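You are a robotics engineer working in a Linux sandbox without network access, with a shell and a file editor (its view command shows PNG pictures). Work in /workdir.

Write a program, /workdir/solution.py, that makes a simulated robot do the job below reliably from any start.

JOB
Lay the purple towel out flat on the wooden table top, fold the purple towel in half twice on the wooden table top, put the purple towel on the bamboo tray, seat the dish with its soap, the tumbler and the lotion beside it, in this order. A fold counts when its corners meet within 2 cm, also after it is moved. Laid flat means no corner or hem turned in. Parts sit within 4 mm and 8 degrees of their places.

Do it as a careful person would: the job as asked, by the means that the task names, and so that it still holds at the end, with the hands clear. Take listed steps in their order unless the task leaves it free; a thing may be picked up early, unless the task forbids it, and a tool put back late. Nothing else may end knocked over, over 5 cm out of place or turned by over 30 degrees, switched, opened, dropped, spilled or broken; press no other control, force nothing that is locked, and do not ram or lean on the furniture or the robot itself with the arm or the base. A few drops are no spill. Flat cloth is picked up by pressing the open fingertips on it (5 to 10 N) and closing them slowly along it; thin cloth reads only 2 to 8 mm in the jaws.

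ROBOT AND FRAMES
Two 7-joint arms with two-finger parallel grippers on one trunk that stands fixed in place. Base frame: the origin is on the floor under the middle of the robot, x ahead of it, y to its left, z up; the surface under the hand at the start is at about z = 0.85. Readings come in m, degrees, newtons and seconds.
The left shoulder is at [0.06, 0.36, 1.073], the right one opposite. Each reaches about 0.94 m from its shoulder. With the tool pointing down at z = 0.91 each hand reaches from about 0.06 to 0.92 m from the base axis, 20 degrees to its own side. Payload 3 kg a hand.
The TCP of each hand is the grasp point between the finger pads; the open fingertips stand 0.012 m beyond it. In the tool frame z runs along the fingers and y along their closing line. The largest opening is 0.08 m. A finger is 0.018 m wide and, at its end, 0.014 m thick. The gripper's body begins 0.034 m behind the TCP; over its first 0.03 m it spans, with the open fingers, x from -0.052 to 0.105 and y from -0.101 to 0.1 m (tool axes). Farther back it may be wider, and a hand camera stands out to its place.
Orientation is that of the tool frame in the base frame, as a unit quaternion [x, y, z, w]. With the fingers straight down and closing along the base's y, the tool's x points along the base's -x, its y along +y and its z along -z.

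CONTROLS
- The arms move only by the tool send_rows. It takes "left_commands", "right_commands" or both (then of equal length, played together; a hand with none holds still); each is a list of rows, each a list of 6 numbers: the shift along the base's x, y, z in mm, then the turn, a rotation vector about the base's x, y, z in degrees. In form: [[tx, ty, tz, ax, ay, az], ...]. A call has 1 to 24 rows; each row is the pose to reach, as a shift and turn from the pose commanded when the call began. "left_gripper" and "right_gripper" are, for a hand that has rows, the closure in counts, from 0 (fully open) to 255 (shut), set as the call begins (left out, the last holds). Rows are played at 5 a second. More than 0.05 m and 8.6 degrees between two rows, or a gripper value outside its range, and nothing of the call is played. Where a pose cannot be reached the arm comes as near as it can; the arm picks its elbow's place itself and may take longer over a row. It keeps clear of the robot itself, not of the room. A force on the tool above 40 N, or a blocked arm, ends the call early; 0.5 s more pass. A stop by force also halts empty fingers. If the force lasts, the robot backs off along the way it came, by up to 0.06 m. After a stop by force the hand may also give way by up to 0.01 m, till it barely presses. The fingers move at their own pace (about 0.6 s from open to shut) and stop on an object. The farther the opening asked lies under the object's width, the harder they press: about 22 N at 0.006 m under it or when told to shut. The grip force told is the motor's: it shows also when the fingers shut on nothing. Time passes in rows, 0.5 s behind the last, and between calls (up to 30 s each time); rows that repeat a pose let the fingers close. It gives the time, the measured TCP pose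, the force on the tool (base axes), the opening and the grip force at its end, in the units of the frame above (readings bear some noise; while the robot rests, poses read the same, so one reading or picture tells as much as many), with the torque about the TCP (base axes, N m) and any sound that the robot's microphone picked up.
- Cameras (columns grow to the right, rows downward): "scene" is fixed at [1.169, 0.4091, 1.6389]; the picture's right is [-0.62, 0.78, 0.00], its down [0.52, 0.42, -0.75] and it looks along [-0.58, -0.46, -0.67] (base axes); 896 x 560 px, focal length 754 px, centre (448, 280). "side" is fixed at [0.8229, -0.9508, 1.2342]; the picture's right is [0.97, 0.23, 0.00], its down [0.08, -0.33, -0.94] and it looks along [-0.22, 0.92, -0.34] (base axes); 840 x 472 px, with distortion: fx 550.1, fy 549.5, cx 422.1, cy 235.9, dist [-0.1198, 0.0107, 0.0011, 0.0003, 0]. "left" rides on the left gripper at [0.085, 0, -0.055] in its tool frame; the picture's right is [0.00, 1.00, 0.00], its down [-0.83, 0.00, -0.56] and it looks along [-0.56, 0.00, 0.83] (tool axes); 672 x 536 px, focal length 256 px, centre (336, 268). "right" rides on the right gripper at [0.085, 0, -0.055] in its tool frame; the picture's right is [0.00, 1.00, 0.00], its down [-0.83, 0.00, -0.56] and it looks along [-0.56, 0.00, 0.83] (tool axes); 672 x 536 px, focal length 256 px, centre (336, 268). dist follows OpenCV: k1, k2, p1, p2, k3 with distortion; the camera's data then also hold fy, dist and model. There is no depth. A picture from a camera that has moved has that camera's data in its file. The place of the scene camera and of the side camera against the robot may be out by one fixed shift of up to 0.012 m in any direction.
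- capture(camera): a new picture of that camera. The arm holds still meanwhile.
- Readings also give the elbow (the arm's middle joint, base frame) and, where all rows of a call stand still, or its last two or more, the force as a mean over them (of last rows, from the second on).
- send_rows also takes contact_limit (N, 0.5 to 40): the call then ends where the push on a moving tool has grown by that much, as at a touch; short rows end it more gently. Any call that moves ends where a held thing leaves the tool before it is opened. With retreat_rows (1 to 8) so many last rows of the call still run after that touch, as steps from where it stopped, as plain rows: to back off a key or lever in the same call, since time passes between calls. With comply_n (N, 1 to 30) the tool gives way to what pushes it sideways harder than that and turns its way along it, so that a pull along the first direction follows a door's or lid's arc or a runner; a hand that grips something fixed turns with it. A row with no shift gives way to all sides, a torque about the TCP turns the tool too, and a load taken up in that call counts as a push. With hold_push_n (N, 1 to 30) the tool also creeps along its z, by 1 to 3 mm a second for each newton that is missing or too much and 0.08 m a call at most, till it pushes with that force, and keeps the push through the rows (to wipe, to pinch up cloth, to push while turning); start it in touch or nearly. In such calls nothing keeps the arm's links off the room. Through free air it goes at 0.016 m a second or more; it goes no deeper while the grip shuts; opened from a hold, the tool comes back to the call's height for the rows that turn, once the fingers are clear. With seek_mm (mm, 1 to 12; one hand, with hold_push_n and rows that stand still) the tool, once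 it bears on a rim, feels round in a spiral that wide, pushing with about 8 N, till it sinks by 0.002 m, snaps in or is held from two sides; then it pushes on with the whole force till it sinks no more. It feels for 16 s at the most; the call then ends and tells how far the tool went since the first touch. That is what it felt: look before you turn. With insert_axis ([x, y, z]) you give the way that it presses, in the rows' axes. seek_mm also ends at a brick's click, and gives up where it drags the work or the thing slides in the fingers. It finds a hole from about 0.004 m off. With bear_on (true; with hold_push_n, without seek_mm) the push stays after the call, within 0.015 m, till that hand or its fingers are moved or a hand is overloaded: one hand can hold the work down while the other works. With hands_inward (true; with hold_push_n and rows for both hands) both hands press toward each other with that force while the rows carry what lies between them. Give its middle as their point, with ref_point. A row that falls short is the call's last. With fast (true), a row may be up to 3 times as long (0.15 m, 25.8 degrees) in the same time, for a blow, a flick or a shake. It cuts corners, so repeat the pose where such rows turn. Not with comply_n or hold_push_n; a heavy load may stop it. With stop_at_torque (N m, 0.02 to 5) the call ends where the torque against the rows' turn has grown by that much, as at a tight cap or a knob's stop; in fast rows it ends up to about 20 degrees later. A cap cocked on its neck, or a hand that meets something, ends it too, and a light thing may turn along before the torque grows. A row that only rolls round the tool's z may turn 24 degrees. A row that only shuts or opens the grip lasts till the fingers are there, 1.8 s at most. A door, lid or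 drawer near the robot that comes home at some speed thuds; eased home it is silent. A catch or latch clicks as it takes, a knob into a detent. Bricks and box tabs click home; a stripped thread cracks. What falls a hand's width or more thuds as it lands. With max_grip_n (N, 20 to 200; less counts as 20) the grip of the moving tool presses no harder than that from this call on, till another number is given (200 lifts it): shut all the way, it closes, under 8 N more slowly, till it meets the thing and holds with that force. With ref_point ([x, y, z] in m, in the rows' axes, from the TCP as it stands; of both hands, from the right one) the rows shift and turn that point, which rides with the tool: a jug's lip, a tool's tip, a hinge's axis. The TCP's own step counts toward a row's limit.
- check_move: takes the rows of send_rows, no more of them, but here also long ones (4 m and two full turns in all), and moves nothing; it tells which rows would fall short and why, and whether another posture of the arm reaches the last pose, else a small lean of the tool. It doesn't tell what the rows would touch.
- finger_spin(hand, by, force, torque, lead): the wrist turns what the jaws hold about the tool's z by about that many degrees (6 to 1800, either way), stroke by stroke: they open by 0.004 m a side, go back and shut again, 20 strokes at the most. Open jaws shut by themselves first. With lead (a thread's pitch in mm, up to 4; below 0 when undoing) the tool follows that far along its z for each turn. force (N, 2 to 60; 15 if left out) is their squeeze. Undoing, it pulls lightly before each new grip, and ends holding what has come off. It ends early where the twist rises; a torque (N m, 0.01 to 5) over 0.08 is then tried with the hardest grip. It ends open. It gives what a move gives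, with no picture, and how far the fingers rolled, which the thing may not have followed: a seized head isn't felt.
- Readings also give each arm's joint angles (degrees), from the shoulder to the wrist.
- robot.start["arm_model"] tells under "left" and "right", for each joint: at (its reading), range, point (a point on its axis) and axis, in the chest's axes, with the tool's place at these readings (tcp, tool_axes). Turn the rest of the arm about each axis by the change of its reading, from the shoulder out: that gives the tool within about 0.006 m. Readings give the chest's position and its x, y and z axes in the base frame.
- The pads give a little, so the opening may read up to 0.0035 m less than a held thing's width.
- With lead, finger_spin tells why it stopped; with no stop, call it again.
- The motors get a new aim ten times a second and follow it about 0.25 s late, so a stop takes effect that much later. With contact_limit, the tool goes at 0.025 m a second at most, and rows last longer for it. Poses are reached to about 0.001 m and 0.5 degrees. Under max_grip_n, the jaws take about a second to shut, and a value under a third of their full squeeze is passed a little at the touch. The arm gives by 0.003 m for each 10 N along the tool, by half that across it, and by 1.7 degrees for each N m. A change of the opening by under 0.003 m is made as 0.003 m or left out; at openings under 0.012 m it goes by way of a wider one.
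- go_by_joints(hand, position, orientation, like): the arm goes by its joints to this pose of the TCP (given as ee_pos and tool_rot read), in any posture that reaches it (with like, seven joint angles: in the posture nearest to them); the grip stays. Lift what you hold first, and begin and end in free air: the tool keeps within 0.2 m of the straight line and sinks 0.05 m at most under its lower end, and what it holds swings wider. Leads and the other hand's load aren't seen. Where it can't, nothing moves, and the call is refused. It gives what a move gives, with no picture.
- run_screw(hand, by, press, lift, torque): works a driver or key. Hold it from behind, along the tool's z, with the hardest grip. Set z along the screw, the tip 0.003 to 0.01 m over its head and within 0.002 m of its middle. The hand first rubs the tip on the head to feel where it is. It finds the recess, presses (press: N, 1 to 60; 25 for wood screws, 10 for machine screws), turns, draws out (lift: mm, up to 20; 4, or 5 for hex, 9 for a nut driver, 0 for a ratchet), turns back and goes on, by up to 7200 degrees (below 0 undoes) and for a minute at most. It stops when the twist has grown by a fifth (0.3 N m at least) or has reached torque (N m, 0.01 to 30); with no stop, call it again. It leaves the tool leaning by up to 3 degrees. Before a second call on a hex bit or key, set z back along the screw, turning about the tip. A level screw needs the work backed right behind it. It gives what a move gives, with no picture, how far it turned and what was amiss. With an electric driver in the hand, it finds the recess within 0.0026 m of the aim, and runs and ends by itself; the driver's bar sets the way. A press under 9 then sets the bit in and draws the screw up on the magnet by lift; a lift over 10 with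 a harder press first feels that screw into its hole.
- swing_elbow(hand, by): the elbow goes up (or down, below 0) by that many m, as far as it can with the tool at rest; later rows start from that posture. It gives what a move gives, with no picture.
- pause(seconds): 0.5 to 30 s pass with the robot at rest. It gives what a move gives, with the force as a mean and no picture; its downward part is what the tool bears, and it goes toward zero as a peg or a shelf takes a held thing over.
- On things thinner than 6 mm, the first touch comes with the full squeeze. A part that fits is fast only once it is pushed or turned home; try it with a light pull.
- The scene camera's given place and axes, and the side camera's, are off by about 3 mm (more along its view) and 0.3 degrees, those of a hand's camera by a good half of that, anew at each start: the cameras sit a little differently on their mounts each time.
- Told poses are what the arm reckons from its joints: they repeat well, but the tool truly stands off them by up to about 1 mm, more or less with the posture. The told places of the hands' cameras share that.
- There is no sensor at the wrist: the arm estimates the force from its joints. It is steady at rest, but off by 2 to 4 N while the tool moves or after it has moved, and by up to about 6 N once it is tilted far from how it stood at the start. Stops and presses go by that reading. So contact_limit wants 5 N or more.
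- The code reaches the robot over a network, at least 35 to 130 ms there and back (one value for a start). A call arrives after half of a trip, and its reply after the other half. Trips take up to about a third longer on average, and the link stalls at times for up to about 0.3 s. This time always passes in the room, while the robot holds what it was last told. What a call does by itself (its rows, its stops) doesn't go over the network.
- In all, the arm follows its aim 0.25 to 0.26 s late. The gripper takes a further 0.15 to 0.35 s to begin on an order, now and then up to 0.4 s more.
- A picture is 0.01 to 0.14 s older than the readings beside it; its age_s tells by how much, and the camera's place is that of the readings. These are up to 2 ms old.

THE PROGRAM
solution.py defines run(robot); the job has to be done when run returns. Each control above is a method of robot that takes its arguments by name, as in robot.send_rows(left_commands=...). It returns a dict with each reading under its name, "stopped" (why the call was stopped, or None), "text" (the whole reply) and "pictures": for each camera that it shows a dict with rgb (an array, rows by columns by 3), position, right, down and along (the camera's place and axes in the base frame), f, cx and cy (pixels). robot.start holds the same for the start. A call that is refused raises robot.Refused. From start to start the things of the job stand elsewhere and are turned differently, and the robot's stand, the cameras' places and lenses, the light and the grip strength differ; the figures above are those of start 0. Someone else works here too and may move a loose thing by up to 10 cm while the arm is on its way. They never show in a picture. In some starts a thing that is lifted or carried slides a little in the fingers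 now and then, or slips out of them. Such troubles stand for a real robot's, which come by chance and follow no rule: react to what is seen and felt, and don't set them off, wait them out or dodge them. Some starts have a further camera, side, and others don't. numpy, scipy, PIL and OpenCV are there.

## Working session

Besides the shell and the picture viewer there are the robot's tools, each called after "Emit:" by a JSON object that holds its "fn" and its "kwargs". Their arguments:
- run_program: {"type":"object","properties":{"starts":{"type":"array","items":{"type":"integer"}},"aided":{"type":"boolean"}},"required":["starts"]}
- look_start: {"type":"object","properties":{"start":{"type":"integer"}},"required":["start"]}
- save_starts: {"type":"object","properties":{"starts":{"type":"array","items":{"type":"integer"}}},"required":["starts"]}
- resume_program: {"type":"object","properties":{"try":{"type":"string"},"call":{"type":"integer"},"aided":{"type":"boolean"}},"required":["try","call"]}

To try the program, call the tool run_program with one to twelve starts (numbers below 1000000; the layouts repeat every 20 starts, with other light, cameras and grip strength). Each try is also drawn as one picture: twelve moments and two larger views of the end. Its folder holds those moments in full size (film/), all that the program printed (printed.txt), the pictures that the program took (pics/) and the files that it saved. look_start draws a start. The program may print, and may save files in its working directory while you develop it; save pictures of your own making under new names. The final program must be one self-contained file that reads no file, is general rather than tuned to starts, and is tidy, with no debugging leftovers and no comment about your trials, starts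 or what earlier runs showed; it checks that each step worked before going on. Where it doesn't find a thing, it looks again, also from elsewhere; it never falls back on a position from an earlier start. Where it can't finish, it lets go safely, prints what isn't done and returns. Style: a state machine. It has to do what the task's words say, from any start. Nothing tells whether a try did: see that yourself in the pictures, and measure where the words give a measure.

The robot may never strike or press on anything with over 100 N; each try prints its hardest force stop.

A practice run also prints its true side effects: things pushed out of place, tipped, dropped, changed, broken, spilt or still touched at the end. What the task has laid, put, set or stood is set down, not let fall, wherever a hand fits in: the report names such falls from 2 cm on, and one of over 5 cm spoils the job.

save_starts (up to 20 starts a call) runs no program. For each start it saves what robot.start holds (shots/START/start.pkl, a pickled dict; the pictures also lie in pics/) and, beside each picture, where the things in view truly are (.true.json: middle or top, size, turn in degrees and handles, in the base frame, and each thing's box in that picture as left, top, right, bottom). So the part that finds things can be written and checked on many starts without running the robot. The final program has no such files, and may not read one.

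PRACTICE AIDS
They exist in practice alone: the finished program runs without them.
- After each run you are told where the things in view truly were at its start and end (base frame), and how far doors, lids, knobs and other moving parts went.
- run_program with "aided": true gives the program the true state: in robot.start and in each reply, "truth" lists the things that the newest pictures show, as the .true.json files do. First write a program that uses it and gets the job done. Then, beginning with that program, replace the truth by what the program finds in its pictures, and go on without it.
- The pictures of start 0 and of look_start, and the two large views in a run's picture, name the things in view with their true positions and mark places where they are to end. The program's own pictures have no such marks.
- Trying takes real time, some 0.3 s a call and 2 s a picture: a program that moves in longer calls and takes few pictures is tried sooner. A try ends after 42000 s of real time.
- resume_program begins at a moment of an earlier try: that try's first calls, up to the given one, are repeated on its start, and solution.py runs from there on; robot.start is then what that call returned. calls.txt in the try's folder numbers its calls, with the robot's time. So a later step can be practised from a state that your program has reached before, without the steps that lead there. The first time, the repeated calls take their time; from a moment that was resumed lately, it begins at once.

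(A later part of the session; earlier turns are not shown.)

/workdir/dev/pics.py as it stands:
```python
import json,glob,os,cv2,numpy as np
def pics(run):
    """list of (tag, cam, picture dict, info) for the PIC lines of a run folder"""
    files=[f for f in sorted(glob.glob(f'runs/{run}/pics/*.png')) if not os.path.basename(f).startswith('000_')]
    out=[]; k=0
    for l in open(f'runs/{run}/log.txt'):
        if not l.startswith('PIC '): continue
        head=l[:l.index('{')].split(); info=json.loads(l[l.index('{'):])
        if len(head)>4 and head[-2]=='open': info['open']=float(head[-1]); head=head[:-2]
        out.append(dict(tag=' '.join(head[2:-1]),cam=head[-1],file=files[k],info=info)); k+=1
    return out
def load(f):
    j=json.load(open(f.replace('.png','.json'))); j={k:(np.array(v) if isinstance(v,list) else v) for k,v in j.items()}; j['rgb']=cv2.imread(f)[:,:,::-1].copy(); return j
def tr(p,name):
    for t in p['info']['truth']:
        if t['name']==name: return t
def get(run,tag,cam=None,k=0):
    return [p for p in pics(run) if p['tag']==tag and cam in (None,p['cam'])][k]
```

```bash
cd /workdir && sed -n 420,700p src/f_job.py
```

```text
        start = {LEFT: Pose(self.towel.centre, 2 * LAYER, bearing(self.towel.ahead))}
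        self.arms.move({**at_height(start, 0.085), RIGHT: Pose(vec(edge + 0.11, self.lane - 0.33), 0.18, 90)})
        self.hover(start, FULL_OPENING, 2 * LAYER)
        pivot, end = vec(edge + 0.195, y + 0.07), vec(edge + TOWEL_WIDTH / 2 - OVERHANG - 0.002, y)
        way = [Pose(pivot, 0, -25), Pose(pivot, 0, -65), Pose(end + [0.04, 0], 0, -92), Pose(end, 0, -92)]
        self.slide(start, [{LEFT: pose} for pose in way], FULL_OPENING)
        self.see_from_both_sides(0.12, y, 2)
        if not self.towel.measures(TOWEL_WIDTH, TOWEL_LENGTH / 2, 0.035):
            raise StepFailed("the strip did not turn")
        return self.fold_twice

    def fold_twice(self):
        self.fold_over(TOWEL_WIDTH, 2)
        if not self.towel.measures(TOWEL_WIDTH / 2, TOWEL_LENGTH / 2, 0.025):
            raise StepFailed("the second fold is not even")
        self.done("fold it twice")
        return self.draw_packet

    def draw_packet(self):
        """Slides the packet back till its fold stands out over the table's edge."""
        edge, y = self.edge, self.near_lane
        start = {RIGHT: Pose(self.towel.centre, 4 * LAYER + 0.004, bearing(self.towel.ahead))}
        self.arms.move({LEFT: Pose(vec(edge + 0.16, y + 0.28), 0.17, -90), **at_height(start, 0.1)})
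        self.hover(start, FULL_OPENING, 3 * LAYER)
        end = Pose(vec(edge + self.towel.size[0] / 2 - PACKET_OVERHANG, y), 0)
        self.slide(start, [{RIGHT: end}], FULL_OPENING)
        self.see_towel({RIGHT: Pose(vec(edge + 0.04, y), 0.15, 45)}, 3 * LAYER)
        arrived = all(abs(out - PACKET_OVERHANG) < 0.012 for out in self.overhang(4).values())
        return self.carry_towel if arrived else self.draw_packet

    def over_bay(self, y, height, lean=0):
        """The right hand over the tray's bay, this far to the left of its middle, fingers leaning to the right."""
        xy = self.tray.of([*(Tray.BAY + [0, y]), 0])[:2]
        return reachable({RIGHT: Pose(xy, height, self.tray.yaw, lean * heading(self.tray.yaw - 90))})

    def carry_towel(self):
        """Takes the packet by its fold, lets it hang, and lays it into the bay with its open end first."""
        arms, edge, over_bay = self.arms, self.edge, self.over_bay
        x, y = np.mean(list(self.towel.hem(NEAR).values()), axis=0)
        self.scoop({RIGHT: vec(x, y)}, NO_TOE, 4)
        arms.move({RIGHT: Pose(vec(edge + 0.03, y), 0.08, 90, 30 * AHEAD)},
                  {RIGHT: Pose(vec(edge + 0.09, y), 0.18, 90)}, step=0.02)
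        arms.move(reachable({RIGHT: Pose(vec(edge + 0.24, y - 0.08), 0.185, 40)}), over_bay(-0.08, 0.18), step=0.03)
        self.check_held([RIGHT])
        self.find_tray(self.look(RIGHT))
        arms.move(over_bay(-0.08, 0.15), over_bay(-0.03, 0.12, 12), over_bay(0.02, 0.07, 20), over_bay(0.034, 0.052, 20),
                  step=0.015)
        arms.stay([RIGHT], jaws=0.05)
        arms.move(over_bay(0.07, 0.062, 20), over_bay(0.08, 0.12, 5), step=0.02)
        return self.check_bay

    def check_bay(self):
        view, = self.see_towel(self.over_bay(0, 0.17), 4 * LAYER)
        self.find_tray(view)
        local = self.tray.turn.inv().apply(lift(self.towel.border, 0) - self.tray.origin)[:, :2] - Tray.BAY
        off_centre = np.linalg.norm(local.min(axis=0) + local.max(axis=0)) / 2
        if np.all(abs(local) < Tray.BAY_SIZE / 2 + 0.005) and off_centre < 0.015:
            self.done("put it on the tray")
            return self.find_item
        return self.centre_packet

    def centre_packet(self):
        start = reachable({RIGHT: Pose(self.towel.centre, 0.035, self.tray.yaw)})
        self.hover(start, FULL_OPENING, 4 * LAYER)
        self.slide(start, [self.over_bay(0, 0)], FULL_OPENING)
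        return self.check_bay

    # ------------------------------------------------------------ handling the goods

    @property
    def item(self):
        """The one that is next to be seated."""
        return GOODS[-len(self.todo)]

    def seat_of(self, item):
        if item is SOAP:
            dish = self.places.get(DISH)
            xy = dish.xy if dish and self.is_seated(DISH, dish) else self.seat_of(DISH).xy
            return Place.upright(xy, Tray.FLOOR + 0.009, self.tray.yaw)
        spot = {DISH: Tray.DISH_SEAT, TUMBLER: Tray.TUMBLER_SEAT, LOTION: Tray.LOTION_SEAT}[item]
        return Place.upright(self.tray.of([*spot, 0])[:2], Tray.FLOOR, self.tray.yaw)

    def is_seated(self, item, place):
        seat = self.seat_of(item)
        square = item.is_round or abs(wrap(place.yaw - seat.yaw, 180)) < 6
        return np.linalg.norm(place.xy - seat.xy) < 0.004 and abs(place.height - seat.height) < 0.004 and square

    def blocks(self, but=()):
        others = [Block.around(item, place) for item, place in self.places.items() if item not in but]
        return tray_blocks(self.tray) + others

    def go_over(self, pose, height, **options):
        """Takes the right hand there without going below that height."""
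        over = [at_height({RIGHT: end}, height) for end in (self.arms.pose[RIGHT], pose) if end.height < height - 0.005]
        self.arms.move(*over, reachable({RIGHT: pose}), **options)

    def take(self, grasp):
        """Grips the item and notes its place in the tool's axes."""
        arms, item = self.arms, grasp.item
        place = self.places[item]
        pose = grasp.pose(place, grasp.pick_yaw)
        over = max(place.height + item.size[2] + 0.03, pose.height + 0.045)
        self.go_over(pose.at(over), 0.12, jaws=grasp.width + 0.02)
        view = self.look(RIGHT)
        place, met, _ = fit(item, place, [view], item.slack(0.005, 0.1, 0.002), (5, 3, 2))
        if met < 0.5 or met < 0.8 and item.likeness(view, place.origin[None], place.yaw)[0] < 0.1:
            raise StepFailed(f"the {item.name} is no longer there")
        place = fit(item, place, [view, self.overview], item.slack(0.003, 0.05, 0.002), (3, 2))[0]
        pose = grasp.pose(place, grasp.pick_yaw)
        arms.move(at_height({RIGHT: pose}, place.height + item.size[2] + 0.02), jaws=grasp.width + APPROACH_GAP + 0.003)
        arms.try_move({RIGHT: pose}, step=0.02, contact_limit=8)
        if arms.pose[RIGHT].height > pose.height + 0.003:
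            self.failed_grasps.append(grasp)
            raise StepFailed(f"the hand met something over the {item.name}")
        arms.stay([RIGHT], 2, jaws=0)
        if abs(arms.opening(RIGHT) - grasp.width + 0.001) > 0.004:
            raise StepFailed(f"the jaws did not close on the {item.name}")
        del self.places[item]
        self.grasp = grasp
        self.note_held(Place.upright(place.xy, place.height, arms.pose[RIGHT].yaw) if item.is_round else place)

    def note_held(self, place):
        """The jaws centre what they hold, so only its place along the pads is taken from the picture."""
        pose = self.arms.pose[RIGHT]
        inward = pose.rotation.inv()
        self.held = Place(inward.apply(place.origin - pose.point) * [1, 0, 1], inward * place.turn)

    def holding(self):
        pose = self.arms.pose[RIGHT]
        return Place(in_hand(pose, self.held.origin), pose.rotation * self.held.turn)

    def pose_for(self, place, near_yaw):
        """The tool's pose that brings what it holds to this place."""
        turn = place.turn * self.held.turn.inv()
        return Pose.measured(place.origin - turn.apply(self.held.origin), turn.as_quat(), near_yaw)

    def carry_to(self, pose):
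        """Carries the held item there, as low as the things on the way allow."""
        load = np.vstack([hand_points(self.grasp.width), self.held.of(np.vstack(self.grasp.item.parts))])
        height = passing_height(self.arms.pose[RIGHT].moved(up=0.02), pose, load, self.blocks())
        self.go_over(pose, height, step=0.03)

    def lower_to(self, goal):
        """Lowers the held item till it stands; True if it got all the way down."""
        self.arms.try_move({RIGHT: goal.moved(up=-0.004)}, step=0.004, contact_limit=5)
        return self.arms.pose[RIGHT].height < goal.height + 0.003

    def release(self):
        arms = self.arms
        arms.stay([RIGHT], jaws=self.grasp.width + RELEASE_GAP)
        arms.move(arms.raised([RIGHT], 0.03), at_height({RIGHT: arms.pose[RIGHT]}, 0.125), step=0.03)

    # ------------------------------------------------------------ the goods

    def find_item(self):
        """Looks over both trays, and from other places too if the next item isn't seen standing."""
        item, y = self.item, self.tray.xy[1]
        grid = Grid(vec(self.edge, y - 0.35), vec(self.edge + 0.42, y + 0.36), 0.003)
        for shape in (item, TOPPLED.get(item)):
            self.places.pop(shape, None)
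        views = []
        for x, beside, height in ((0.13, -0.06, 0.22), (0.12, 0.14, 0.28), (0.22, -0.16, 0.26)):
            self.go_over(Pose(vec(self.edge + x, y + beside), height), 0.13, jaws=FULL_OPENING)
            self.overview = self.look(RIGHT)
            views.append(self.overview)
            self.find_tray(self.overview)
            for other in GOODS[GOODS.index(item):]:
                place = locate(other, self.overview, grid)[1]
                if place:
                    self.places[other] = place
            if item in self.places:
                return self.check_seat if self.is_seated(item, self.places[item]) else self.take_item
        if item in TOPPLED:
            (score, place), self.overview = max(((locate(TOPPLED[item], view, grid), view) for view in views),
                                                key=lambda found: found[0][0])
            if score > 0.6:
                self.places[TOPPLED[item]] = place
                return self.stand_up
        raise StepFailed(f"the {item.name} is not to be seen")

    def stand_up(self):
        """A toppled item is first laid on the bare table. There it is taken aslant and swung upright."""
        arms, item = self.arms, TOPPLED[self.item]
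        place, spot = self.places[item], Place.upright((self.edge + 0.13, self.tray.xy[1] + 0.25), 0, 130)
        if np.linalg.norm(place.xy - spot.xy) > 0.03 or abs(wrap(place.yaw - spot.yaw)) > 20:
            self.take(plan_grasp(item, place, spot, self.blocks([item]), self.failed_grasps))
            goal = self.pose_for(spot, 40)
            self.carry_to(goal.moved(up=0.015))
            self.lower_to(goal)
            self.release()
            return self.find_item
        self.take(replace(grasps_of(item)[0], pitch=20, pick_yaw=spot.yaw))
        upright = spot.turn * Rotation.from_euler("y", 90, degrees=True)
        goal = self.pose_for(Place(spot.origin - upright.apply([TOPPLED_GRIP, 0, item.size[2] / 2]), upright), spot.yaw)
        arms.move(arms.raised([RIGHT], 0.06), {RIGHT: goal.moved(up=0.03)}, {RIGHT: goal.moved(up=0.012)}, step=0.03)
        self.lower_to(goal)
        arms.stay([RIGHT], 2, jaws=self.grasp.width + 0.02)
        back = goal.moved(0.05 * heading(spot.yaw), 0.02)
        arms.move({RIGHT: back}, reachable({RIGHT: Pose(back.xy, 0.16, spot.yaw)}), step=0.03)
        return self.find_item

    def take_item(self):
        item = self.item
        blocks = self.blocks((item, DISH) if item is SOAP else (item,))
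        self.take(plan_grasp(item, self.places[item], self.seat_of(item), blocks, self.failed_grasps))
        return self.put_item

    def put_item(self):
        """Looks at the seat and at the item in the jaws, and lowers it; if it lands on the rim, again."""
        arms, item, grasp = self.arms, self.item, self.grasp
        rim = {DISH: 0.006, SOAP: 0.009, TUMBLER: 0.008, LOTION: 0.014}[item]
        self.carry_to(grasp.pose(self.seat_of(item), grasp.seat_yaw).moved(up=rim + 0.008))
        for attempt in range(4):
            if abs(arms.opening(RIGHT) - grasp.width) > 0.006:
                raise StepFailed(f"the {item.name} slipped out")
            view = self.look(RIGHT)
            self.tray = fit(TRAY, self.tray, [view], on_level(0.003, 0.01), (4, 3, 2))[0]
            seen, met = held_place(item, view, self.holding())
            if met > 0.55 and (np.linalg.norm(seen.origin - self.holding().origin) > 0.003 or attempt):
                self.note_held(seen)
            seat, yaw = self.seat_of(item), self.holding().yaw
            yaw = yaw if item.is_round else wrap(seat.yaw, 180, yaw)
            goal = self.pose_for(Place.upright(seat.xy, seat.height, yaw), arms.pose[RIGHT].yaw)
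            arms.move({RIGHT: goal.moved(up=rim + 0.003)}, dwell=1)
            if not self.lower_to(goal) and item in (DISH, TUMBLER) and attempt:
                arms.stay([RIGHT], 3, hold_push_n=8, seek_mm=4, insert_axis=[0, 0, -1])
            if arms.pose[RIGHT].height < goal.height + 0.003:
                break
            arms.move({RIGHT: goal.moved(up=rim + 0.008)})
        else:
            self.lower_to(goal)
        self.release()
        return self.check_seat

    def check_seat(self):
        item, yaw = self.item, self.arms.pose[RIGHT].yaw
        self.go_over(Pose(self.seat_of(item).xy + 0.04 * heading(yaw), 0.135, yaw), 0.12, jaws=FULL_OPENING)
        view = self.look(RIGHT)
        self.find_tray(view)
        place, met, _ = fit(item, self.seat_of(item), [view], item.slack(0.004, 0.1, 0.0005), (4, 3, 2))
        if met < 0.45 or not self.is_seated(item, place):
            raise StepFailed(f"the {item.name} does not sit in its place")
        self.places[item] = place
        self.done("seat the " + item.name)
        return self.find_item if self.todo else self.review

    def review(self):
        """A last look: what was put in place must still be there."""
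        self.go_over(Pose(self.tray.xy - [0.03, 0.03], 0.2), 0.13)
        view = self.look(RIGHT)
        self.find_tray(view)
        for item in (SOAP, TUMBLER, LOTION):
            seat = self.seat_of(item)
            if item.likeness(view, seat.origin[None], seat.yaw)[0] < 0.1:
                self.todo = STEPS[STEPS.index("seat the " + item.name):]
                return self.find_item
        return None


def run(robot):
    job = Job(robot)
    job.run(job.survey)
```

```bash
cd /workdir && cat src/d_towel.py src/e_plan.py; cat dev/wrap.py dev/log.py dev/t1.py
```

```text
# ---------------------------------------------------------------- the towel in the pictures

TOWEL_LENGTH, TOWEL_WIDTH = 0.36, 0.3
TOWEL_AREA = TOWEL_LENGTH * TOWEL_WIDTH
NEAR, FAR = -1, 1


@dataclass(frozen=True)
class Outline:
    """The towel from above. Ahead is the one of its two axes that lies closer to x."""
    border: np.ndarray
    area: float
    whole: bool

    @property
    def ahead(self):
        return heading(wrap(cv2.minAreaRect(self.border.astype(np.float32))[2], 90))

    def corner(self, far, left):
        """The outermost point toward a corner; far and left are 1 or -1."""
        out = self.border @ (far * self.ahead + left * left_of(self.ahead))
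        return self.border[out > out.max() - 0.001].mean(axis=0)

    @property
    def corners(self):
        """Near right, far right, far left, near left."""
        return np.array([self.corner(*signs) for signs in ((-1, -1), (1, -1), (1, 1), (-1, 1))])

    @property
    def centre(self):
        return np.array(cv2.minAreaRect(self.border.astype(np.float32))[0])

    @property
    def size(self):
        return vec(np.ptp(self.border @ self.ahead), np.ptp(self.border @ left_of(self.ahead)))

    @property
    def sides(self):
        """The lengths of the right, far, left and near sides."""
        return np.linalg.norm(self.corners - np.roll(self.corners, -1, 0), axis=1)

    def measures(self, depth, width, tolerance, either_way=False):
        """True if the sides that run ahead have this depth and the others this width."""
        fits = np.all(abs(self.sides - [depth, width] * 2) < tolerance)
        return bool(fits) or either_way and self.measures(width, depth, tolerance)

    def hem(self, end):
        """For each hand, the point just inside its corner on the hem at the NEAR or FAR end."""
        ys = {RIGHT: self.corner(end, -1)[1] + 0.022, LEFT: self.corner(end, 1)[1] - 0.024}
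        return {hand: vec(end * np.max(end * self.border[abs(self.border[:, 1] - y) < 0.005, 0]), y)
                for hand, y in ys.items()}

    def meeting_point(self, end, layers):
        """The point of a hem that a fold lays on the other hem's, and the way across that hem.

        A towel that is folded once has all its corners on the right.
        """
        right, left = self.corner(end, -1), self.corner(end, 1)
        if layers == 1:
            return (right + left) / 2, -left_of(unit(left - right))
        return right, unit(self.corners[[1, 2]].sum(axis=0) - self.corners[[0, 3]].sum(axis=0))

    def moved(self, by):
        return replace(self, border=self.border + by)

    def widened(self, by):
        """The border, moved outward by this much."""
        loop = self.border[::5]
        away = outward(np.roll(loop, -3, 0) - np.roll(loop, 3, 0) + 1e-9)
        return loop + by * away * np.sign(np.sum(away * (loop - self.centre)))

    def still_there(self, views, height, table_edge_x):
        """True if these close views show cloth just inside the outline and none well outside it."""
        for by in (-0.012, 0.03):
            points = lift(self.widened(by), height)
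            points = points[points[:, 0] > table_edge_x + 0.01]
            close = [points[view.sees(points) & (np.linalg.norm(points - view.position, axis=1) < 0.24)]
                     for view in views]
            purple = np.concatenate([view.at("purple", some) > 0.5 for view, some in zip(views, close)])
            if len(purple) > 20 and np.mean(purple == (by < 0)) < 0.85:
                return False
        return True

    def stands_up(self, views, height):
        """True if one of the views shows cloth well outside the outline, as where a corner is raised."""
        outside = lift(self.widened(0.014), height)
        return any(np.sum(view.sees(outside) & (view.at("purple", outside) > 0.5)) >= 2 for view in views)


def towel_outline(views, grid, height):
    """The largest purple patch; each spot is judged by the camera that is most nearly over it."""
    points = grid.points(height)
    weights = [view.sees(points) / np.linalg.norm(points - view.position, axis=-1) ** 8 for view in views]
    purple = sum(w * view.at("purple", points) for w, view in zip(weights, views)) / (sum(weights) + 1e-9)
    patch = cv2.morphologyEx((purple > 0.5).astype(np.uint8), cv2.MORPH_OPEN, np.ones((2, 2), np.uint8), anchor=(0, 0))
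    contours = cv2.findContours(((purple > 0.5) & (cv2.dilate(patch, np.ones((5, 5), np.uint8)) > 0)).astype(np.uint8),
                                cv2.RETR_EXTERNAL, cv2.CHAIN_APPROX_NONE)[0]
    if not contours:
        return None
    cells = max(contours, key=cv2.contourArea)
    area = cv2.contourArea(cells) * grid.cell ** 2
    if area < 0.008:
        return None
    cells = cells[:, 0, ::-1]
    unknown = ndimage.maximum_filter(sum(weights) == 0, 5, mode="constant", cval=True)
    return Outline(grid.xy(cells), area, not unknown[cells[:, 0], cells[:, 1]].any())


def best_path(gain):
    """The column in each row that gives the greatest sum, moving one column a row at most."""
    totals = [gain[0]]
    for row in gain[1:]:
        totals.append(row + ndimage.maximum_filter1d(totals[-1], 3))
    path = [int(totals[-1].argmax())]
    for total in totals[-2::-1]:
        low = max(0, path[-1] - 1)
        path.append(low + int(total[low:path[-1] + 2].argmax()))
    return np.array(path[::-1])


def top_hem(view, outline, height):
    """Points along the free hem on top of the bundle, right to left. It casts a shadow on its far side."""
    ahead, left = outline.ahead, left_of(outline.ahead)
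    along, across = np.arange(-0.19, 0.19, 0.002), np.arange(-0.09, 0.09, 0.001)
    xy = outline.centre + along[:, None, None] * left + across[None, :, None] * ahead
    light, purple = view.at("light", lift(xy, height)), view.at("purple", lift(xy, height)) > 0.5
    inside = ndimage.binary_erosion(ndimage.binary_closing(purple, np.ones((3, 5))), np.ones((1, 7)))
    share = np.cumsum(purple, axis=1) / np.maximum(purple.sum(axis=1, keepdims=True), 1)
    step = -ndimage.gaussian_filter(light, (1.2, 1.0), order=(0, 1))
    gain = np.where(inside & (share > 0.45), np.clip(step, 0, 0.04), 0)
    path = best_path(gain)
    rows = np.arange(len(path))
    on_top = np.flatnonzero(purple[rows, np.maximum(path - 5, 0)])
    evidence = gain[rows, path]
    if len(on_top) < 100 or np.mean(evidence[on_top] > 0.01) < 0.5:
        return None
    curve = np.polyfit(along, across[path], 4, w=evidence)
    line = outline.centre + along[:, None] * left + np.polyval(curve, along)[:, None] * ahead
    return line[view.at("purple", lift(line - 0.004 * ahead, height)) > 0.5]


# ---------------------------------------------------------------- room for the hand

@dataclass(frozen=True)
class Block:
    """An upright box or cylinder that reaches from the table up to its top."""
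    place: Place
    size: np.ndarray
    top: float
    is_round: bool = False

    @staticmethod
    def around(item, place):
        return Block(Place.upright(place.xy, 0, place.yaw), item.size[:2], place.height + item.size[2], item.is_round)

    def distance(self, points):
        local = abs(self.place.turn.inv().apply(points - self.place.origin)[:, :2])
        beside = np.linalg.norm(local, axis=1) - self.size[0] / 2 if self.is_round else (local - self.size / 2).max(axis=1)
        return np.maximum(beside, points[:, 2] - TABLE_Z - self.top).min()


def tray_blocks(tray):
    """The walls, the divider and the folded towel."""
    x, y = (Tray.SIZE - Tray.WALL) / 2
    across, along = vec(Tray.SIZE[0], Tray.WALL), vec(Tray.WALL, Tray.SIZE[1])
    parts = [((0, y), across, Tray.HEIGHT), ((0, -y), across, Tray.HEIGHT), ((0, Tray.DIVIDER_Y), across, Tray.HEIGHT),
             ((x, 0), along, Tray.HEIGHT), ((-x, 0), along, Tray.HEIGHT), (Tray.BAY, Tray.BAY_SIZE - 0.03, 0.045)]
    return [Block(Place.upright(tray.of([*centre, 0])[:2], 0, tray.yaw), size, top) for centre, size, top in parts]


def hand_points(opening):
    """Points on the underside of the hand, in the tool's axes."""
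    body = [box((-0.028, 0, 0.028), np.linspace(-0.102, 0.102, 21), (-0.034, -0.06)),
            box((-0.052, -0.04), (-0.018, 0, 0.018), (-0.038, -0.06)),
            box(np.linspace(0.04, 0.106, 7), (-0.016, 0, 0.016), (-0.037,))]
    fingers = [box((-0.009, 0, 0.009), side * (opening / 2 + thick * vec(0, 0.5, 1)), (z,)) for side in (-1, 1)
               for thick, z in ((0.014, FINGERTIP), (0.014, -0.005), (0.021, -0.012), (0.027, -0.018))]
    return np.vstack(body + fingers)


def room(points, blocks):
    return min(block.distance(points) for block in blocks)


def in_hand(pose, points):
    return pose.point + pose.rotation.apply(points)


@dataclass(frozen=True)
class Grasp:
    """How the right hand takes an item and how it is turned at the seat."""
    item: Item
    above_foot: float
    width: float
    turn: float = 0.0
    pitch: float = 0.0
    pick_yaw: float = 0.0
    seat_yaw: float = 0.0

    def yaws(self, place):
        if self.item.is_round:
            return range(-60, 151, 30)
        first = wrap(place.yaw + self.turn, 180, -15)
        return [yaw for yaw in (first, first + 180) if yaw < 160]

    def pose(self, place, near_yaw):
        yaw = near_yaw if self.item.is_round else wrap(place.yaw + self.turn, 180, near_yaw)
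        return Pose(place.xy, place.height + self.above_foot, yaw, self.pitch * heading(yaw))


GRASPS = (Grasp(DISH, 0.02, 0.056),
          Grasp(SOAP, 0.025, 0.044), Grasp(SOAP, 0.025, 0.068, turn=90),
          Grasp(TUMBLER, 0.064, 0.056),
          Grasp(LOTION, 0.057, 0.03), Grasp(LOTION, 0.0765, 0.018),
          Grasp(TOPPLED[TUMBLER], 0.036, 0.054), Grasp(TOPPLED[LOTION], 0.018, 0.03))
APPROACH_GAP, RELEASE_GAP = 0.012, 0.008


def grasps_of(item):
    return [grasp for grasp in GRASPS if grasp.item is item]


def plan_grasp(item, place, seat, blocks, avoid):
    """The grasp that leaves most room at both ends with little turning and leaning."""
    def merit(grasp, at, yaw, gap):
        pose = grasp.pose(at, yaw)
        clear = room(in_hand(pose, hand_points(grasp.width + gap)), blocks)
        short = 300 * max(0.0, -spare_reach(RIGHT, pose.moved(up=0.04)))
        hidden = room(lift([at.xy - 0.055 * heading(yaw)], 0.065), blocks) < 0.008
        return 1000 * min(clear, 0.005) + 100 * min(clear, 0.02) - short - 2 * hidden

    best = (-np.inf, None)
    for (rank, grasp), pitch in itertools.product(enumerate(grasps_of(item)), (0, -10, 10, -20, 20, -30, 30)):
        grasp = replace(grasp, pitch=pitch)
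        picks = {yaw: merit(grasp, place, yaw, APPROACH_GAP) for yaw in grasp.yaws(place)}
        puts = {yaw: merit(grasp, seat, yaw, RELEASE_GAP) for yaw in grasp.yaws(seat)}
        for (pick_yaw, pick), (seat_yaw, put) in itertools.product(picks.items(), puts.items()):
            effort = abs(pitch) / 15 + abs(pick_yaw - seat_yaw) / 90 + abs(seat_yaw - 60) / 200 + 3 * rank
            tried = any(other.item is item and abs(other.pick_yaw - pick_yaw) < 15 and other.pitch == pitch
                        for other in avoid)
            score = pick + put - effort - 20 * tried
            if score > best[0]:
                best = (score, replace(grasp, pick_yaw=pick_yaw, seat_yaw=seat_yaw))
    return best[1]


def passing_height(start, end, points, blocks):
    """The lowest height at which these points of the tool pass over everything on the way."""
    height = max(start.height, end.height)
    way = [start.toward(end, share) for share in np.linspace(0, 1, 25)]
    while min(room(in_hand(within_reach(RIGHT, pose.at(height)), points), blocks) for pose in way) < 0.015 and height < 0.25:
        height += 0.01
    return height


# ---------------------------------------------------------------- dev wrapper
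import traceback, time as _time
def print(*a): log('  P', *a)
GOODS_ANYWAY = False
_N = [0]; _TAG = ['start']
_look = Job.look
def _pic(self, hand):
    r = self.robot.capture(camera=hand); _N[0] += 1
    a = self.arms.reply
    log('PIC', _N[0], _TAG[0], hand, 'open', '%.4f' % self.arms.opening(hand), json.dumps(dict(tcp=list(map(float, a[hand + '_ee_pos'])), q=list(map(float, a[hand + '_tool_rot'])), mount=list(map(float, self.mount[hand])), truth=r.get('truth', []))))
    self.last_truth = r
    for t in r.get('truth', []): self.seen[t['name']] = t
    v = View(r['pictures'][hand], self.arms.pose[hand], self.arms.opening(hand), self.mount[hand], self.wood[hand]); self.wood[hand] = v.wood
    return v
Job.look = _pic
Job.seen = {}
def towel_line(job):
    t = job.seen.get('purple towel')
    if not t or 'own_corners' not in t: return ''
    c = np.array(t['own_corners']); d = lambda i, j: np.linalg.norm(c[i] - c[j])
    return 'c0 %s rel %s d01 %.0f d32 %.0f max %.0f' % (mm(c[0] - [job.edge or 0, 0, TABLE_Z]), [mm(c[k] - c[0]) for k in (1, 2, 3)], 1000 * d(0, 1), 1000 * d(3, 2), 1000 * max(d(i, j) for i in range(4) for j in range(4))) + ' xy %.0f' % (1000 * max(np.linalg.norm((c[i] - c[j])[:2]) for i in range(4) for j in range(4))) + ' top %.0f open %.2f' % (1000 * t['top_z'] - 850, t['lies_open']) + (' sides %s' % mm(job.towel.sides) if job.towel else '')
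def goods_line(job):
    out = []
    for it, n in ((DISH, 'ribbed soap dish'), (SOAP, 'guest soap'), (TUMBLER, 'teal tumbler'), (LOTION, 'guest lotion bottle')):
        t, tr = job.seen.get(n), job.seen.get('bamboo guest tray')
        if t and tr: out.append('%s %s y%.0f' % (it.name, m1(np.array(t['centre']) - [*tr['centre'][:2], TABLE_Z]), t['yaw']))
    return ' | '.join(out)
def _state(name):
    f = getattr(Job, name)
    def g(self):
        _TAG[0] = name; t0 = self.arms.reply['time']; ok = False
        try:
            r = f(self); ok = True
            return r
        finally:
            log('S', name, 'ok' if ok else 'FAIL', 't%.0f-%.0f' % (t0, self.arms.reply['time']), goods_line(self) if name in GOODS_STATES else towel_line(self), 'J', *[np.round(self.arms.reply[h + '_joint angles']).astype(int).tolist() for h in BOTH])
    g.__name__ = name
    setattr(Job, name, g)
GOODS_STATES = ('find_item', 'stand_up', 'take_item', 'put_item', 'check_seat', 'review')
for _n in ('survey', 'bring_towel', 'spread_towel', 'fold_once', 'turn_strip', 'fold_twice', 'draw_packet', 'carry_towel', 'size_up', 'check_flat', 'smooth_towel', 'turn_over', 'check_bay', 'centre_packet') + GOODS_STATES: _state(_n)
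_pinch = Job.pinch
def _lp(self, grips, jaws, force, *a, **k):
    r = _pinch(self, grips, jaws, force, *a, **k); log('   pinch', jaws, [m1(self.arms.opening(h)) for h in grips]); return r
Job.pinch = _lp
def _after(name, f):
    g = getattr(Job, name)
    def h(self, *a, **k):
        try: return g(self, *a, **k)
        finally: log('   ' + name, f(self))
    setattr(Job, name, h)
_ops = lambda j: [m1(j.arms.opening(h)) for h in BOTH]
_after('pinch_top_layer', _ops)
_after('scoop', lambda j: '%s hem %s %s J %s' % (_ops(j), [mm(list(j.overhang(n).values())) for n in (1, 2)], towel_line(j), [np.round(j.arms.reply[h + '_joint angles']).astype(int).tolist() for h in BOTH]))
_after('draw_to', lambda j: mm(list(j.overhang(2).values())))
_pg = plan_grasp
def plan_grasp(*a):
    g = _pg(*a); log('   grasp', g.item.name, 'h', g.above_foot, 'p', g.pitch, '%.0f>%.0f' % (g.pick_yaw, g.seat_yaw)); return g
_hp = held_place
def held_place(item, view, expected):
    p, met = _hp(item, view, expected); log('   held', item.name, 'met %.2f' % met, 'off', m1(p.origin - expected.origin), 'tilt %.1f' % p.tilt); return p, met
def run(robot):
    job = Job(robot); log('start', start_id(robot))
    try: job.run(job.survey)
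    except Exception: log(traceback.format_exc())
    log('cpu %.0f' % _time.process_time())


def log(*a):
    with open('log.txt', 'a') as f: f.write(' '.join(str(x) for x in a) + '\n')
def mm(v): return np.round(np.array(v) * 1000).astype(int).tolist()
def m1(v): return np.round(np.array(v) * 1000, 1).tolist()
def truth(r, name):
    for t in r.get('truth', []):
        if t['name'] == name: return t
_send = Arms.send
def _logged(self, rows, jaws=None, **o):
    ok = _send(self, rows, jaws, **o)
    if not ok: log('   !!', 't%.0f' % self.reply['time'], (self.reply['stopped'] or '')[:90], [l[:200] for l in self.reply['text'].split('\n') if 'out of reach' in l])
    return ok
Arms.send = _logged

LEAN = 25; OUT = 0.03; SNAP = True
def snap(job, tag, cams=('scene',)):
    for cam in cams:
        try: r = job.robot.capture(camera=cam)
        except job.robot.Refused: continue
        log('PIC', 0, tag, cam, 'open', '0', json.dumps(dict(tcp=[0,0,0], q=[0,0,0,1], mount=[0]*6, truth=r.get('truth', []))))
        for t in r.get('truth', []): job.seen[t['name']] = t
    log('S', tag, 't%.0f' % job.arms.reply['time'], towel_line(job), m1(job.arms.opening(RIGHT)), np.round(job.arms.reply['right_joint angles']).astype(int).tolist())
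def scoop1(job, x, y):
    arms, edge = job.arms, job.edge
    def sc(xx, h, op=FULL_OPENING, lean=45):
        pose = Pose(vec(xx, y), h, 90, vec(lean, 0)); tip = pose.rotation.apply([0, op / 2, FINGERTIP]); return {RIGHT: pose.moved(-tip[:2], -tip[2])}
    wide, shut = sc(edge - .005, .003), sc(edge - .005, .003, .014)
    arms.move(sc(x - .016, .04, lean=25), sc(x - .016, -.02), jaws=FULL_OPENING)
    arms.move(sc(edge - .005, -.02), wide, step=.012)
    snap(job, 'under', ('side', 'right'))
    arms.send({RIGHT: [wide[RIGHT].toward(shut[RIGHT], s) for s in (.1, .4, .7, 1, 1, 1)]}, jaws=0)
def run(robot):
    job = Job(robot); a = job.arms
    job.survey(); edge = job.edge; y = job.near_lane
    job.see_from_both_sides(0.16, y, 4); snap(job, 'start')
    start = {RIGHT: Pose(job.towel.centre, 4 * LAYER + .004, bearing(job.towel.ahead))}
    a.move({LEFT: Pose(vec(edge + .16, y + .28), .17, -90), **at_height(start, .1)})
    back = job.towel.size[0] / 2
    job.slide(start, [{RIGHT: Pose(vec(edge + back - OUT, y), 0, 0)}], FULL_OPENING)
    job.see_towel({RIGHT: Pose(vec(edge + .04, y), .15, 45)}, 3 * LAYER)
    hem = job.towel.hem(NEAR); mid = (hem[LEFT] + hem[RIGHT]) / 2; log('   hem', mm(mid - [edge, 0]))
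    snap(job, 'slid')
    scoop1(job, min(mid[0], edge - .02), mid[1]); snap(job, 'scooped', ('side', 'scene', 'right'))
    y = mid[1]
    def bay(by, h, lean=0): 
        p = Pose(job.tray.of([*(Tray.BAY + [0, by]), 0])[:2], h, job.tray.yaw, -lean * heading(job.tray.yaw + 90)); return reachable({RIGHT: p})
    a.move({RIGHT: Pose(vec(edge + .03, y), .08, 90, vec(35, 0))}, {RIGHT: Pose(vec(edge + .09, y), .18, 90, vec(5, 0))}, step=.02)
    snap(job, 'hang', ('side', 'scene'))
    a.move(reachable({RIGHT: Pose(vec(edge + .24, y - .08), .185, 40)}), bay(-.085, .18), step=.03)
    snap(job, 'over', ('side', 'scene', 'right'))
    a.move(bay(-.085, .15), bay(-.025, .12, LEAN * .6), bay(.04, .07, LEAN), bay(.056, .052, LEAN), step=.015)
    snap(job, 'down', ('side', 'scene', 'right'))
    a.stay([RIGHT], jaws=.05)
    a.move(reachable(a.raised([RIGHT], .01, .035 * heading(job.tray.yaw + 90))), step=.015)
    a.move(reachable(a.raised([RIGHT], .06, .01 * heading(job.tray.yaw + 90))))
    job.check_bay(); snap(job, 'end', ('side', 'scene', 'right'))
```

```bash
cd /workdir; cat dev/brief.py
```

```text
"""python dev/brief.py RUN  -> failures and fold offsets per start"""
import sys,glob,re
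for d in sorted(glob.glob(f'runs/{sys.argv[1]}*')):
    L=[l.rstrip() for l in open(d+'/log.txt') if not l.startswith('PIC')]
    print('==',d.split('/')[-1]); last=None;n=0
    for l in L:
        m=re.match(r'S (fold_once|fold_twice|check_bay) (\w+) (t\S+) c0 (\[.*?\]) rel (\[\[.*\]\]) d01.* max (\d+) xy (\d+) top (\d+) open (\S+)',l); o=None
        if m and m[2]=='ok':
            r=eval(m[5]); xy=lambda a,b=(0,0,0):(a[0]-b[0],a[1]-b[1])
            o=f'  {m[1]} c1-c0 {xy(r[0])} c2-c3 {xy(r[1],r[2])}'+('' if m[1]=='fold_once' else f' c0-c3 {xy((0,0),r[2])} c1-c2 {xy(r[0],r[1])} xy {m[7]} 3d {m[6]} top {m[8]} open {m[9]}')
        elif l.startswith('  P') or 'Error' in l or l.startswith('   !!') and 'as much as was asked' not in l: o=re.sub(r't\d+ ','',l)[:170]
        if o and o==last: n+=1; continue
        if o:
            if n: print(f'     (x{n+1})')
            print(o); last=o; n=0
```

```bash
cd /workdir && python dev/brief.py 029 | head -80; ls runs/029_start13 runs/029_start13/film | head -40; cat dev/sheet.py; grep -v '^PIC' runs/028*/log.txt | cut -c1-250
```

```text
== 029_start0
  P stand_up: the hand met something over the toppled lotion
     (x4)
  P Not done: seat the lotion
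== 029_start1
  fold_once c1-c0 (-1, -6) c2-c3 (6, -2)
  fold_twice c1-c0 (-5, 3) c2-c3 (-2, -8) c0-c3 (-2, -8) c1-c2 (-5, 3) xy 9 3d 16 top 38 open 0.28
  check_bay c1-c0 (-3, 11) c2-c3 (-15, 25) c0-c3 (-18, -3) c1-c2 (-6, -17) xy 29 3d 29 top 50 open 0.25
  P Not done: seat the dish, seat the soap, seat the tumbler, seat the lotion
== 029_start12
  fold_once c1-c0 (-5, 0) c2-c3 (-4, 4)
  fold_twice c1-c0 (-19, 1) c2-c3 (4, 4) c0-c3 (20, 12) c1-c2 (-3, 9) xy 23 3d 23 top 33 open 0.27
  check_bay c1-c0 (-1, 17) c2-c3 (2, 9) c0-c3 (7, -32) c1-c2 (4, -24) xy 41 3d 41 top 45 open 0.28
  check_bay c1-c0 (-1, 17) c2-c3 (2, 9) c0-c3 (7, -32) c1-c2 (4, -24) xy 41 3d 41 top 44 open 0.28
  P Not done: seat the dish, seat the soap, seat the tumbler, seat the lotion
== 029_start13
  fold_once c1-c0 (2, 0) c2-c3 (-2, -1)
  fold_twice c1-c0 (-14, -3) c2-c3 (1, 1) c0-c3 (14, 8) c1-c2 (-1, 4) xy 16 3d 18 top 33 open 0.28
  check_bay c1-c0 (1, 12) c2-c3 (-8, 16) c0-c3 (-3, -5) c1-c2 (6, -9) xy 22 3d 22 top 45 open 0.26
  P Not done: seat the dish, seat the soap, seat the tumbler, seat the lotion
== 029_start14
  fold_once c1-c0 (7, 4) c2-c3 (-5, 7)
  fold_twice c1-c0 (-18, -5) c2-c3 (7, 4) c0-c3 (14, 15) c1-c2 (-11, 6) xy 21 3d 21 top 37 open 0.28
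  check_bay c1-c0 (-10, 18) c2-c3 (-3, 2) c0-c3 (18, -19) c1-c2 (11, -3) xy 30 3d 30 top 48 open 0.26
  P Not done: seat the dish, seat the soap, seat the tumbler, seat the lotion
== 029_start17
   !!  ['right hand out of reach, approached as far as the arm can: row 18 (row 18: the arm is stretched; short by 0.008 m and 4.0 degrees)']
== 029_start18
  fold_once c1-c0 (0, -2) c2-c3 (-2, -1)
  fold_twice c1-c0 (-16, -2) c2-c3 (0, 1) c0-c3 (16, 4) c1-c2 (0, 1) xy 16 3d 19 top 33 open 0.27
  check_bay c1-c0 (-4, 13) c2-c3 (-8, 21) c0-c3 (-6, -5) c1-c2 (-2, -13) xy 26 3d 26 top 48 open 0.26
  P Not done: seat the dish, seat the soap, seat the tumbler, seat the lotion
== 029_start2
  P Done.
== 029_start3
  fold_once c1-c0 (-8, 0) c2-c3 (-1, -2)
  fold_twice c1-c0 (12, 10) c2-c3 (-1, 0) c0-c3 (3, 11) c1-c2 (16, 21) xy 26 3d 27 top 36 open 0.27
  check_bay c1-c0 (17, -19) c2-c3 (-5, -11) c0-c3 (-5, -20) c1-c2 (17, -28) xy 41 3d 41 top 47 open 0.27
  P Not done: seat the dish, seat the soap, seat the tumbler, seat the lotion
== 029_start5
  P take_item: the tumbler is no longer there
     (x2)
  P find_item: the tumbler is not to be seen
  P take_item: the tumbler is no longer there
     (x2)
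  P Not done: seat the tumbler, seat the lotion
== 029_start6
  fold_once c1-c0 (0, -1) c2-c3 (2, 0)
  fold_twice c1-c0 (-22, -4) c2-c3 (1, -3) c0-c3 (14, 1) c1-c2 (-9, 0) xy 22 3d 24 top 34 open 0.27
  check_bay c1-c0 (3, 20) c2-c3 (-4, 13) c0-c3 (0, -11) c1-c2 (7, -4) xy 24 3d 25 top 43 open 0.27
  P Not done: seat the dish, seat the soap, seat the tumbler, seat the lotion
== 029_start8
  P stand_up: the toppled lotion is no longer there
     (x2)
  P Not done: seat the lotion
runs/029_start13:
calls.txt
film
film.png
log.txt
pics
printed.txt
solution.py

runs/029_start13/film:
00_0s.png
01_14s.png
02_24s.png
03_35s.png
04_46s.png
05_59s.png
06_77s.png
07_93s.png
08_105s.png
09_120s.png
10_134s.png
11_144s.png
"""python dev/sheet.py RUN 'tag cam [x y w h]' ... -> /tmp/s.png"""
import sys; sys.path.insert(0,'/workdir/dev')
from pics import *
def sheet(run,specs,cols=3,size=(400,300),out='/tmp/s.png'):
    ims=[]
    for sp in specs:
        w=sp.split(); r=run
        if '@' in w[0]: w[0],r=w[0].split('@')
        k=0
        if '#' in w[0]: w[0],k=w[0].split('#'); k=int(k)
        im=cv2.imread(get(r,w[0],w[1],k)['file'])
        if len(w)>2: x,y,a,b=map(int,w[2:]); im=im[y:y+b,x:x+a]
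        s=min(size[0]/im.shape[1],size[1]/im.shape[0]); im=cv2.resize(im,None,fx=s,fy=s,interpolation=cv2.INTER_AREA if s<1 else cv2.INTER_CUBIC)
        c=np.zeros((size[1],size[0],3),np.uint8); c[:im.shape[0],:im.shape[1]]=im[:size[1],:size[0]]
        cv2.putText(c,' '.join(sp.split()[:2]),(4,14),0,.45,(0,255,255),1); ims.append(c)
    while len(ims)%cols: ims.append(np.zeros_like(ims[0]))
    cv2.imwrite(out,np.vstack([np.hstack(ims[i:i+cols]) for i in range(0,len(ims),cols)]))
if __name__=='__main__': sheet(sys.argv[1],sys.argv[2:])
S survey ok t133-142 c0 [204, 4, 16] rel [[-11, 1, 6], [-2, -7, -10], [-4, -1, -6]] d01 13 d32 7 max 20 xy 12 top 37 open 0.28 sides [143, 177, 140, 189]
S start t145 c0 [204, 4, 16] rel [[-11, 1, 6], [-2, -7, -10], [-4, -1, -6]] d01 13 d32 7 max 20 xy 12 top 37 open 0.28 sides [142, 195, 135, 187] 79.8 [19, 27, 15, 93, -8, 60, -54]
   hem [-27, 83]
S slid t158 c0 [121, 6, 16] rel [[-11, 1, 6], [-2, -8, -10], [-4, -2, -6]] d01 13 d32 7 max 20 xy 13 top 37 open 0.27 sides [153, 190, 138, 183] 79.8 [35, 19, 10, 104, -4, 58, 2]
S under t163 c0 [121, 6, 16] rel [[-11, 1, 6], [-2, -8, -10], [-4, -2, -6]] d01 13 d32 7 max 20 xy 13 top 41 open 0.27 sides [153, 190, 138, 183] 79.8 [54, 22, -5, 122, -84, 31, 34]
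S scooped t166 c0 [110, 8, 16] rel [[-13, 2, 6], [0, -9, -10], [-2, -3, -5]] d01 14 d32 8 max 23 xy 17 top 43 open 0.26 sides [153, 190, 138, 183] 9.6 [56, 23, -4, 124, -88, 32, 40]
S hang t169 c0 [92, 7, 57] rel [[12, 0, 19], [-36, 6, -18], [-14, 8, -14]] d01 22 d32 22 max 61 xy 48 top 207 open 0.11 sides [153, 190, 138, 183] 9.0 [29, 22, 15, 96, -10, 59, -42]
S over t173 c0 [208, -262, 63] rel [[7, -16, 13], [3, 29, -18], [9, 24, -14]] d01 22 d32 9 max 55 xy 45 top 209 open 0.11 sides [153, 190, 138, 183] 8.7 [14, 32, -8, 79, 4, 69, 6]
S down t177 c0 [206, -214, 22] rel [[6, 7, 5], [1, 2, -11], [8, 0, -6]] d01 10 d32 9 max 17 xy 9 top 81 open 0.23 sides [153, 190, 138, 183] 8.7 [32, 58, -12, 55, -12, 79, 28]
   !! t182  ['right hand out of reach, approached as far as the arm can: row 2 (row 2: the arm is stretched; short by 0.019 m and 0.0 degrees)']
```

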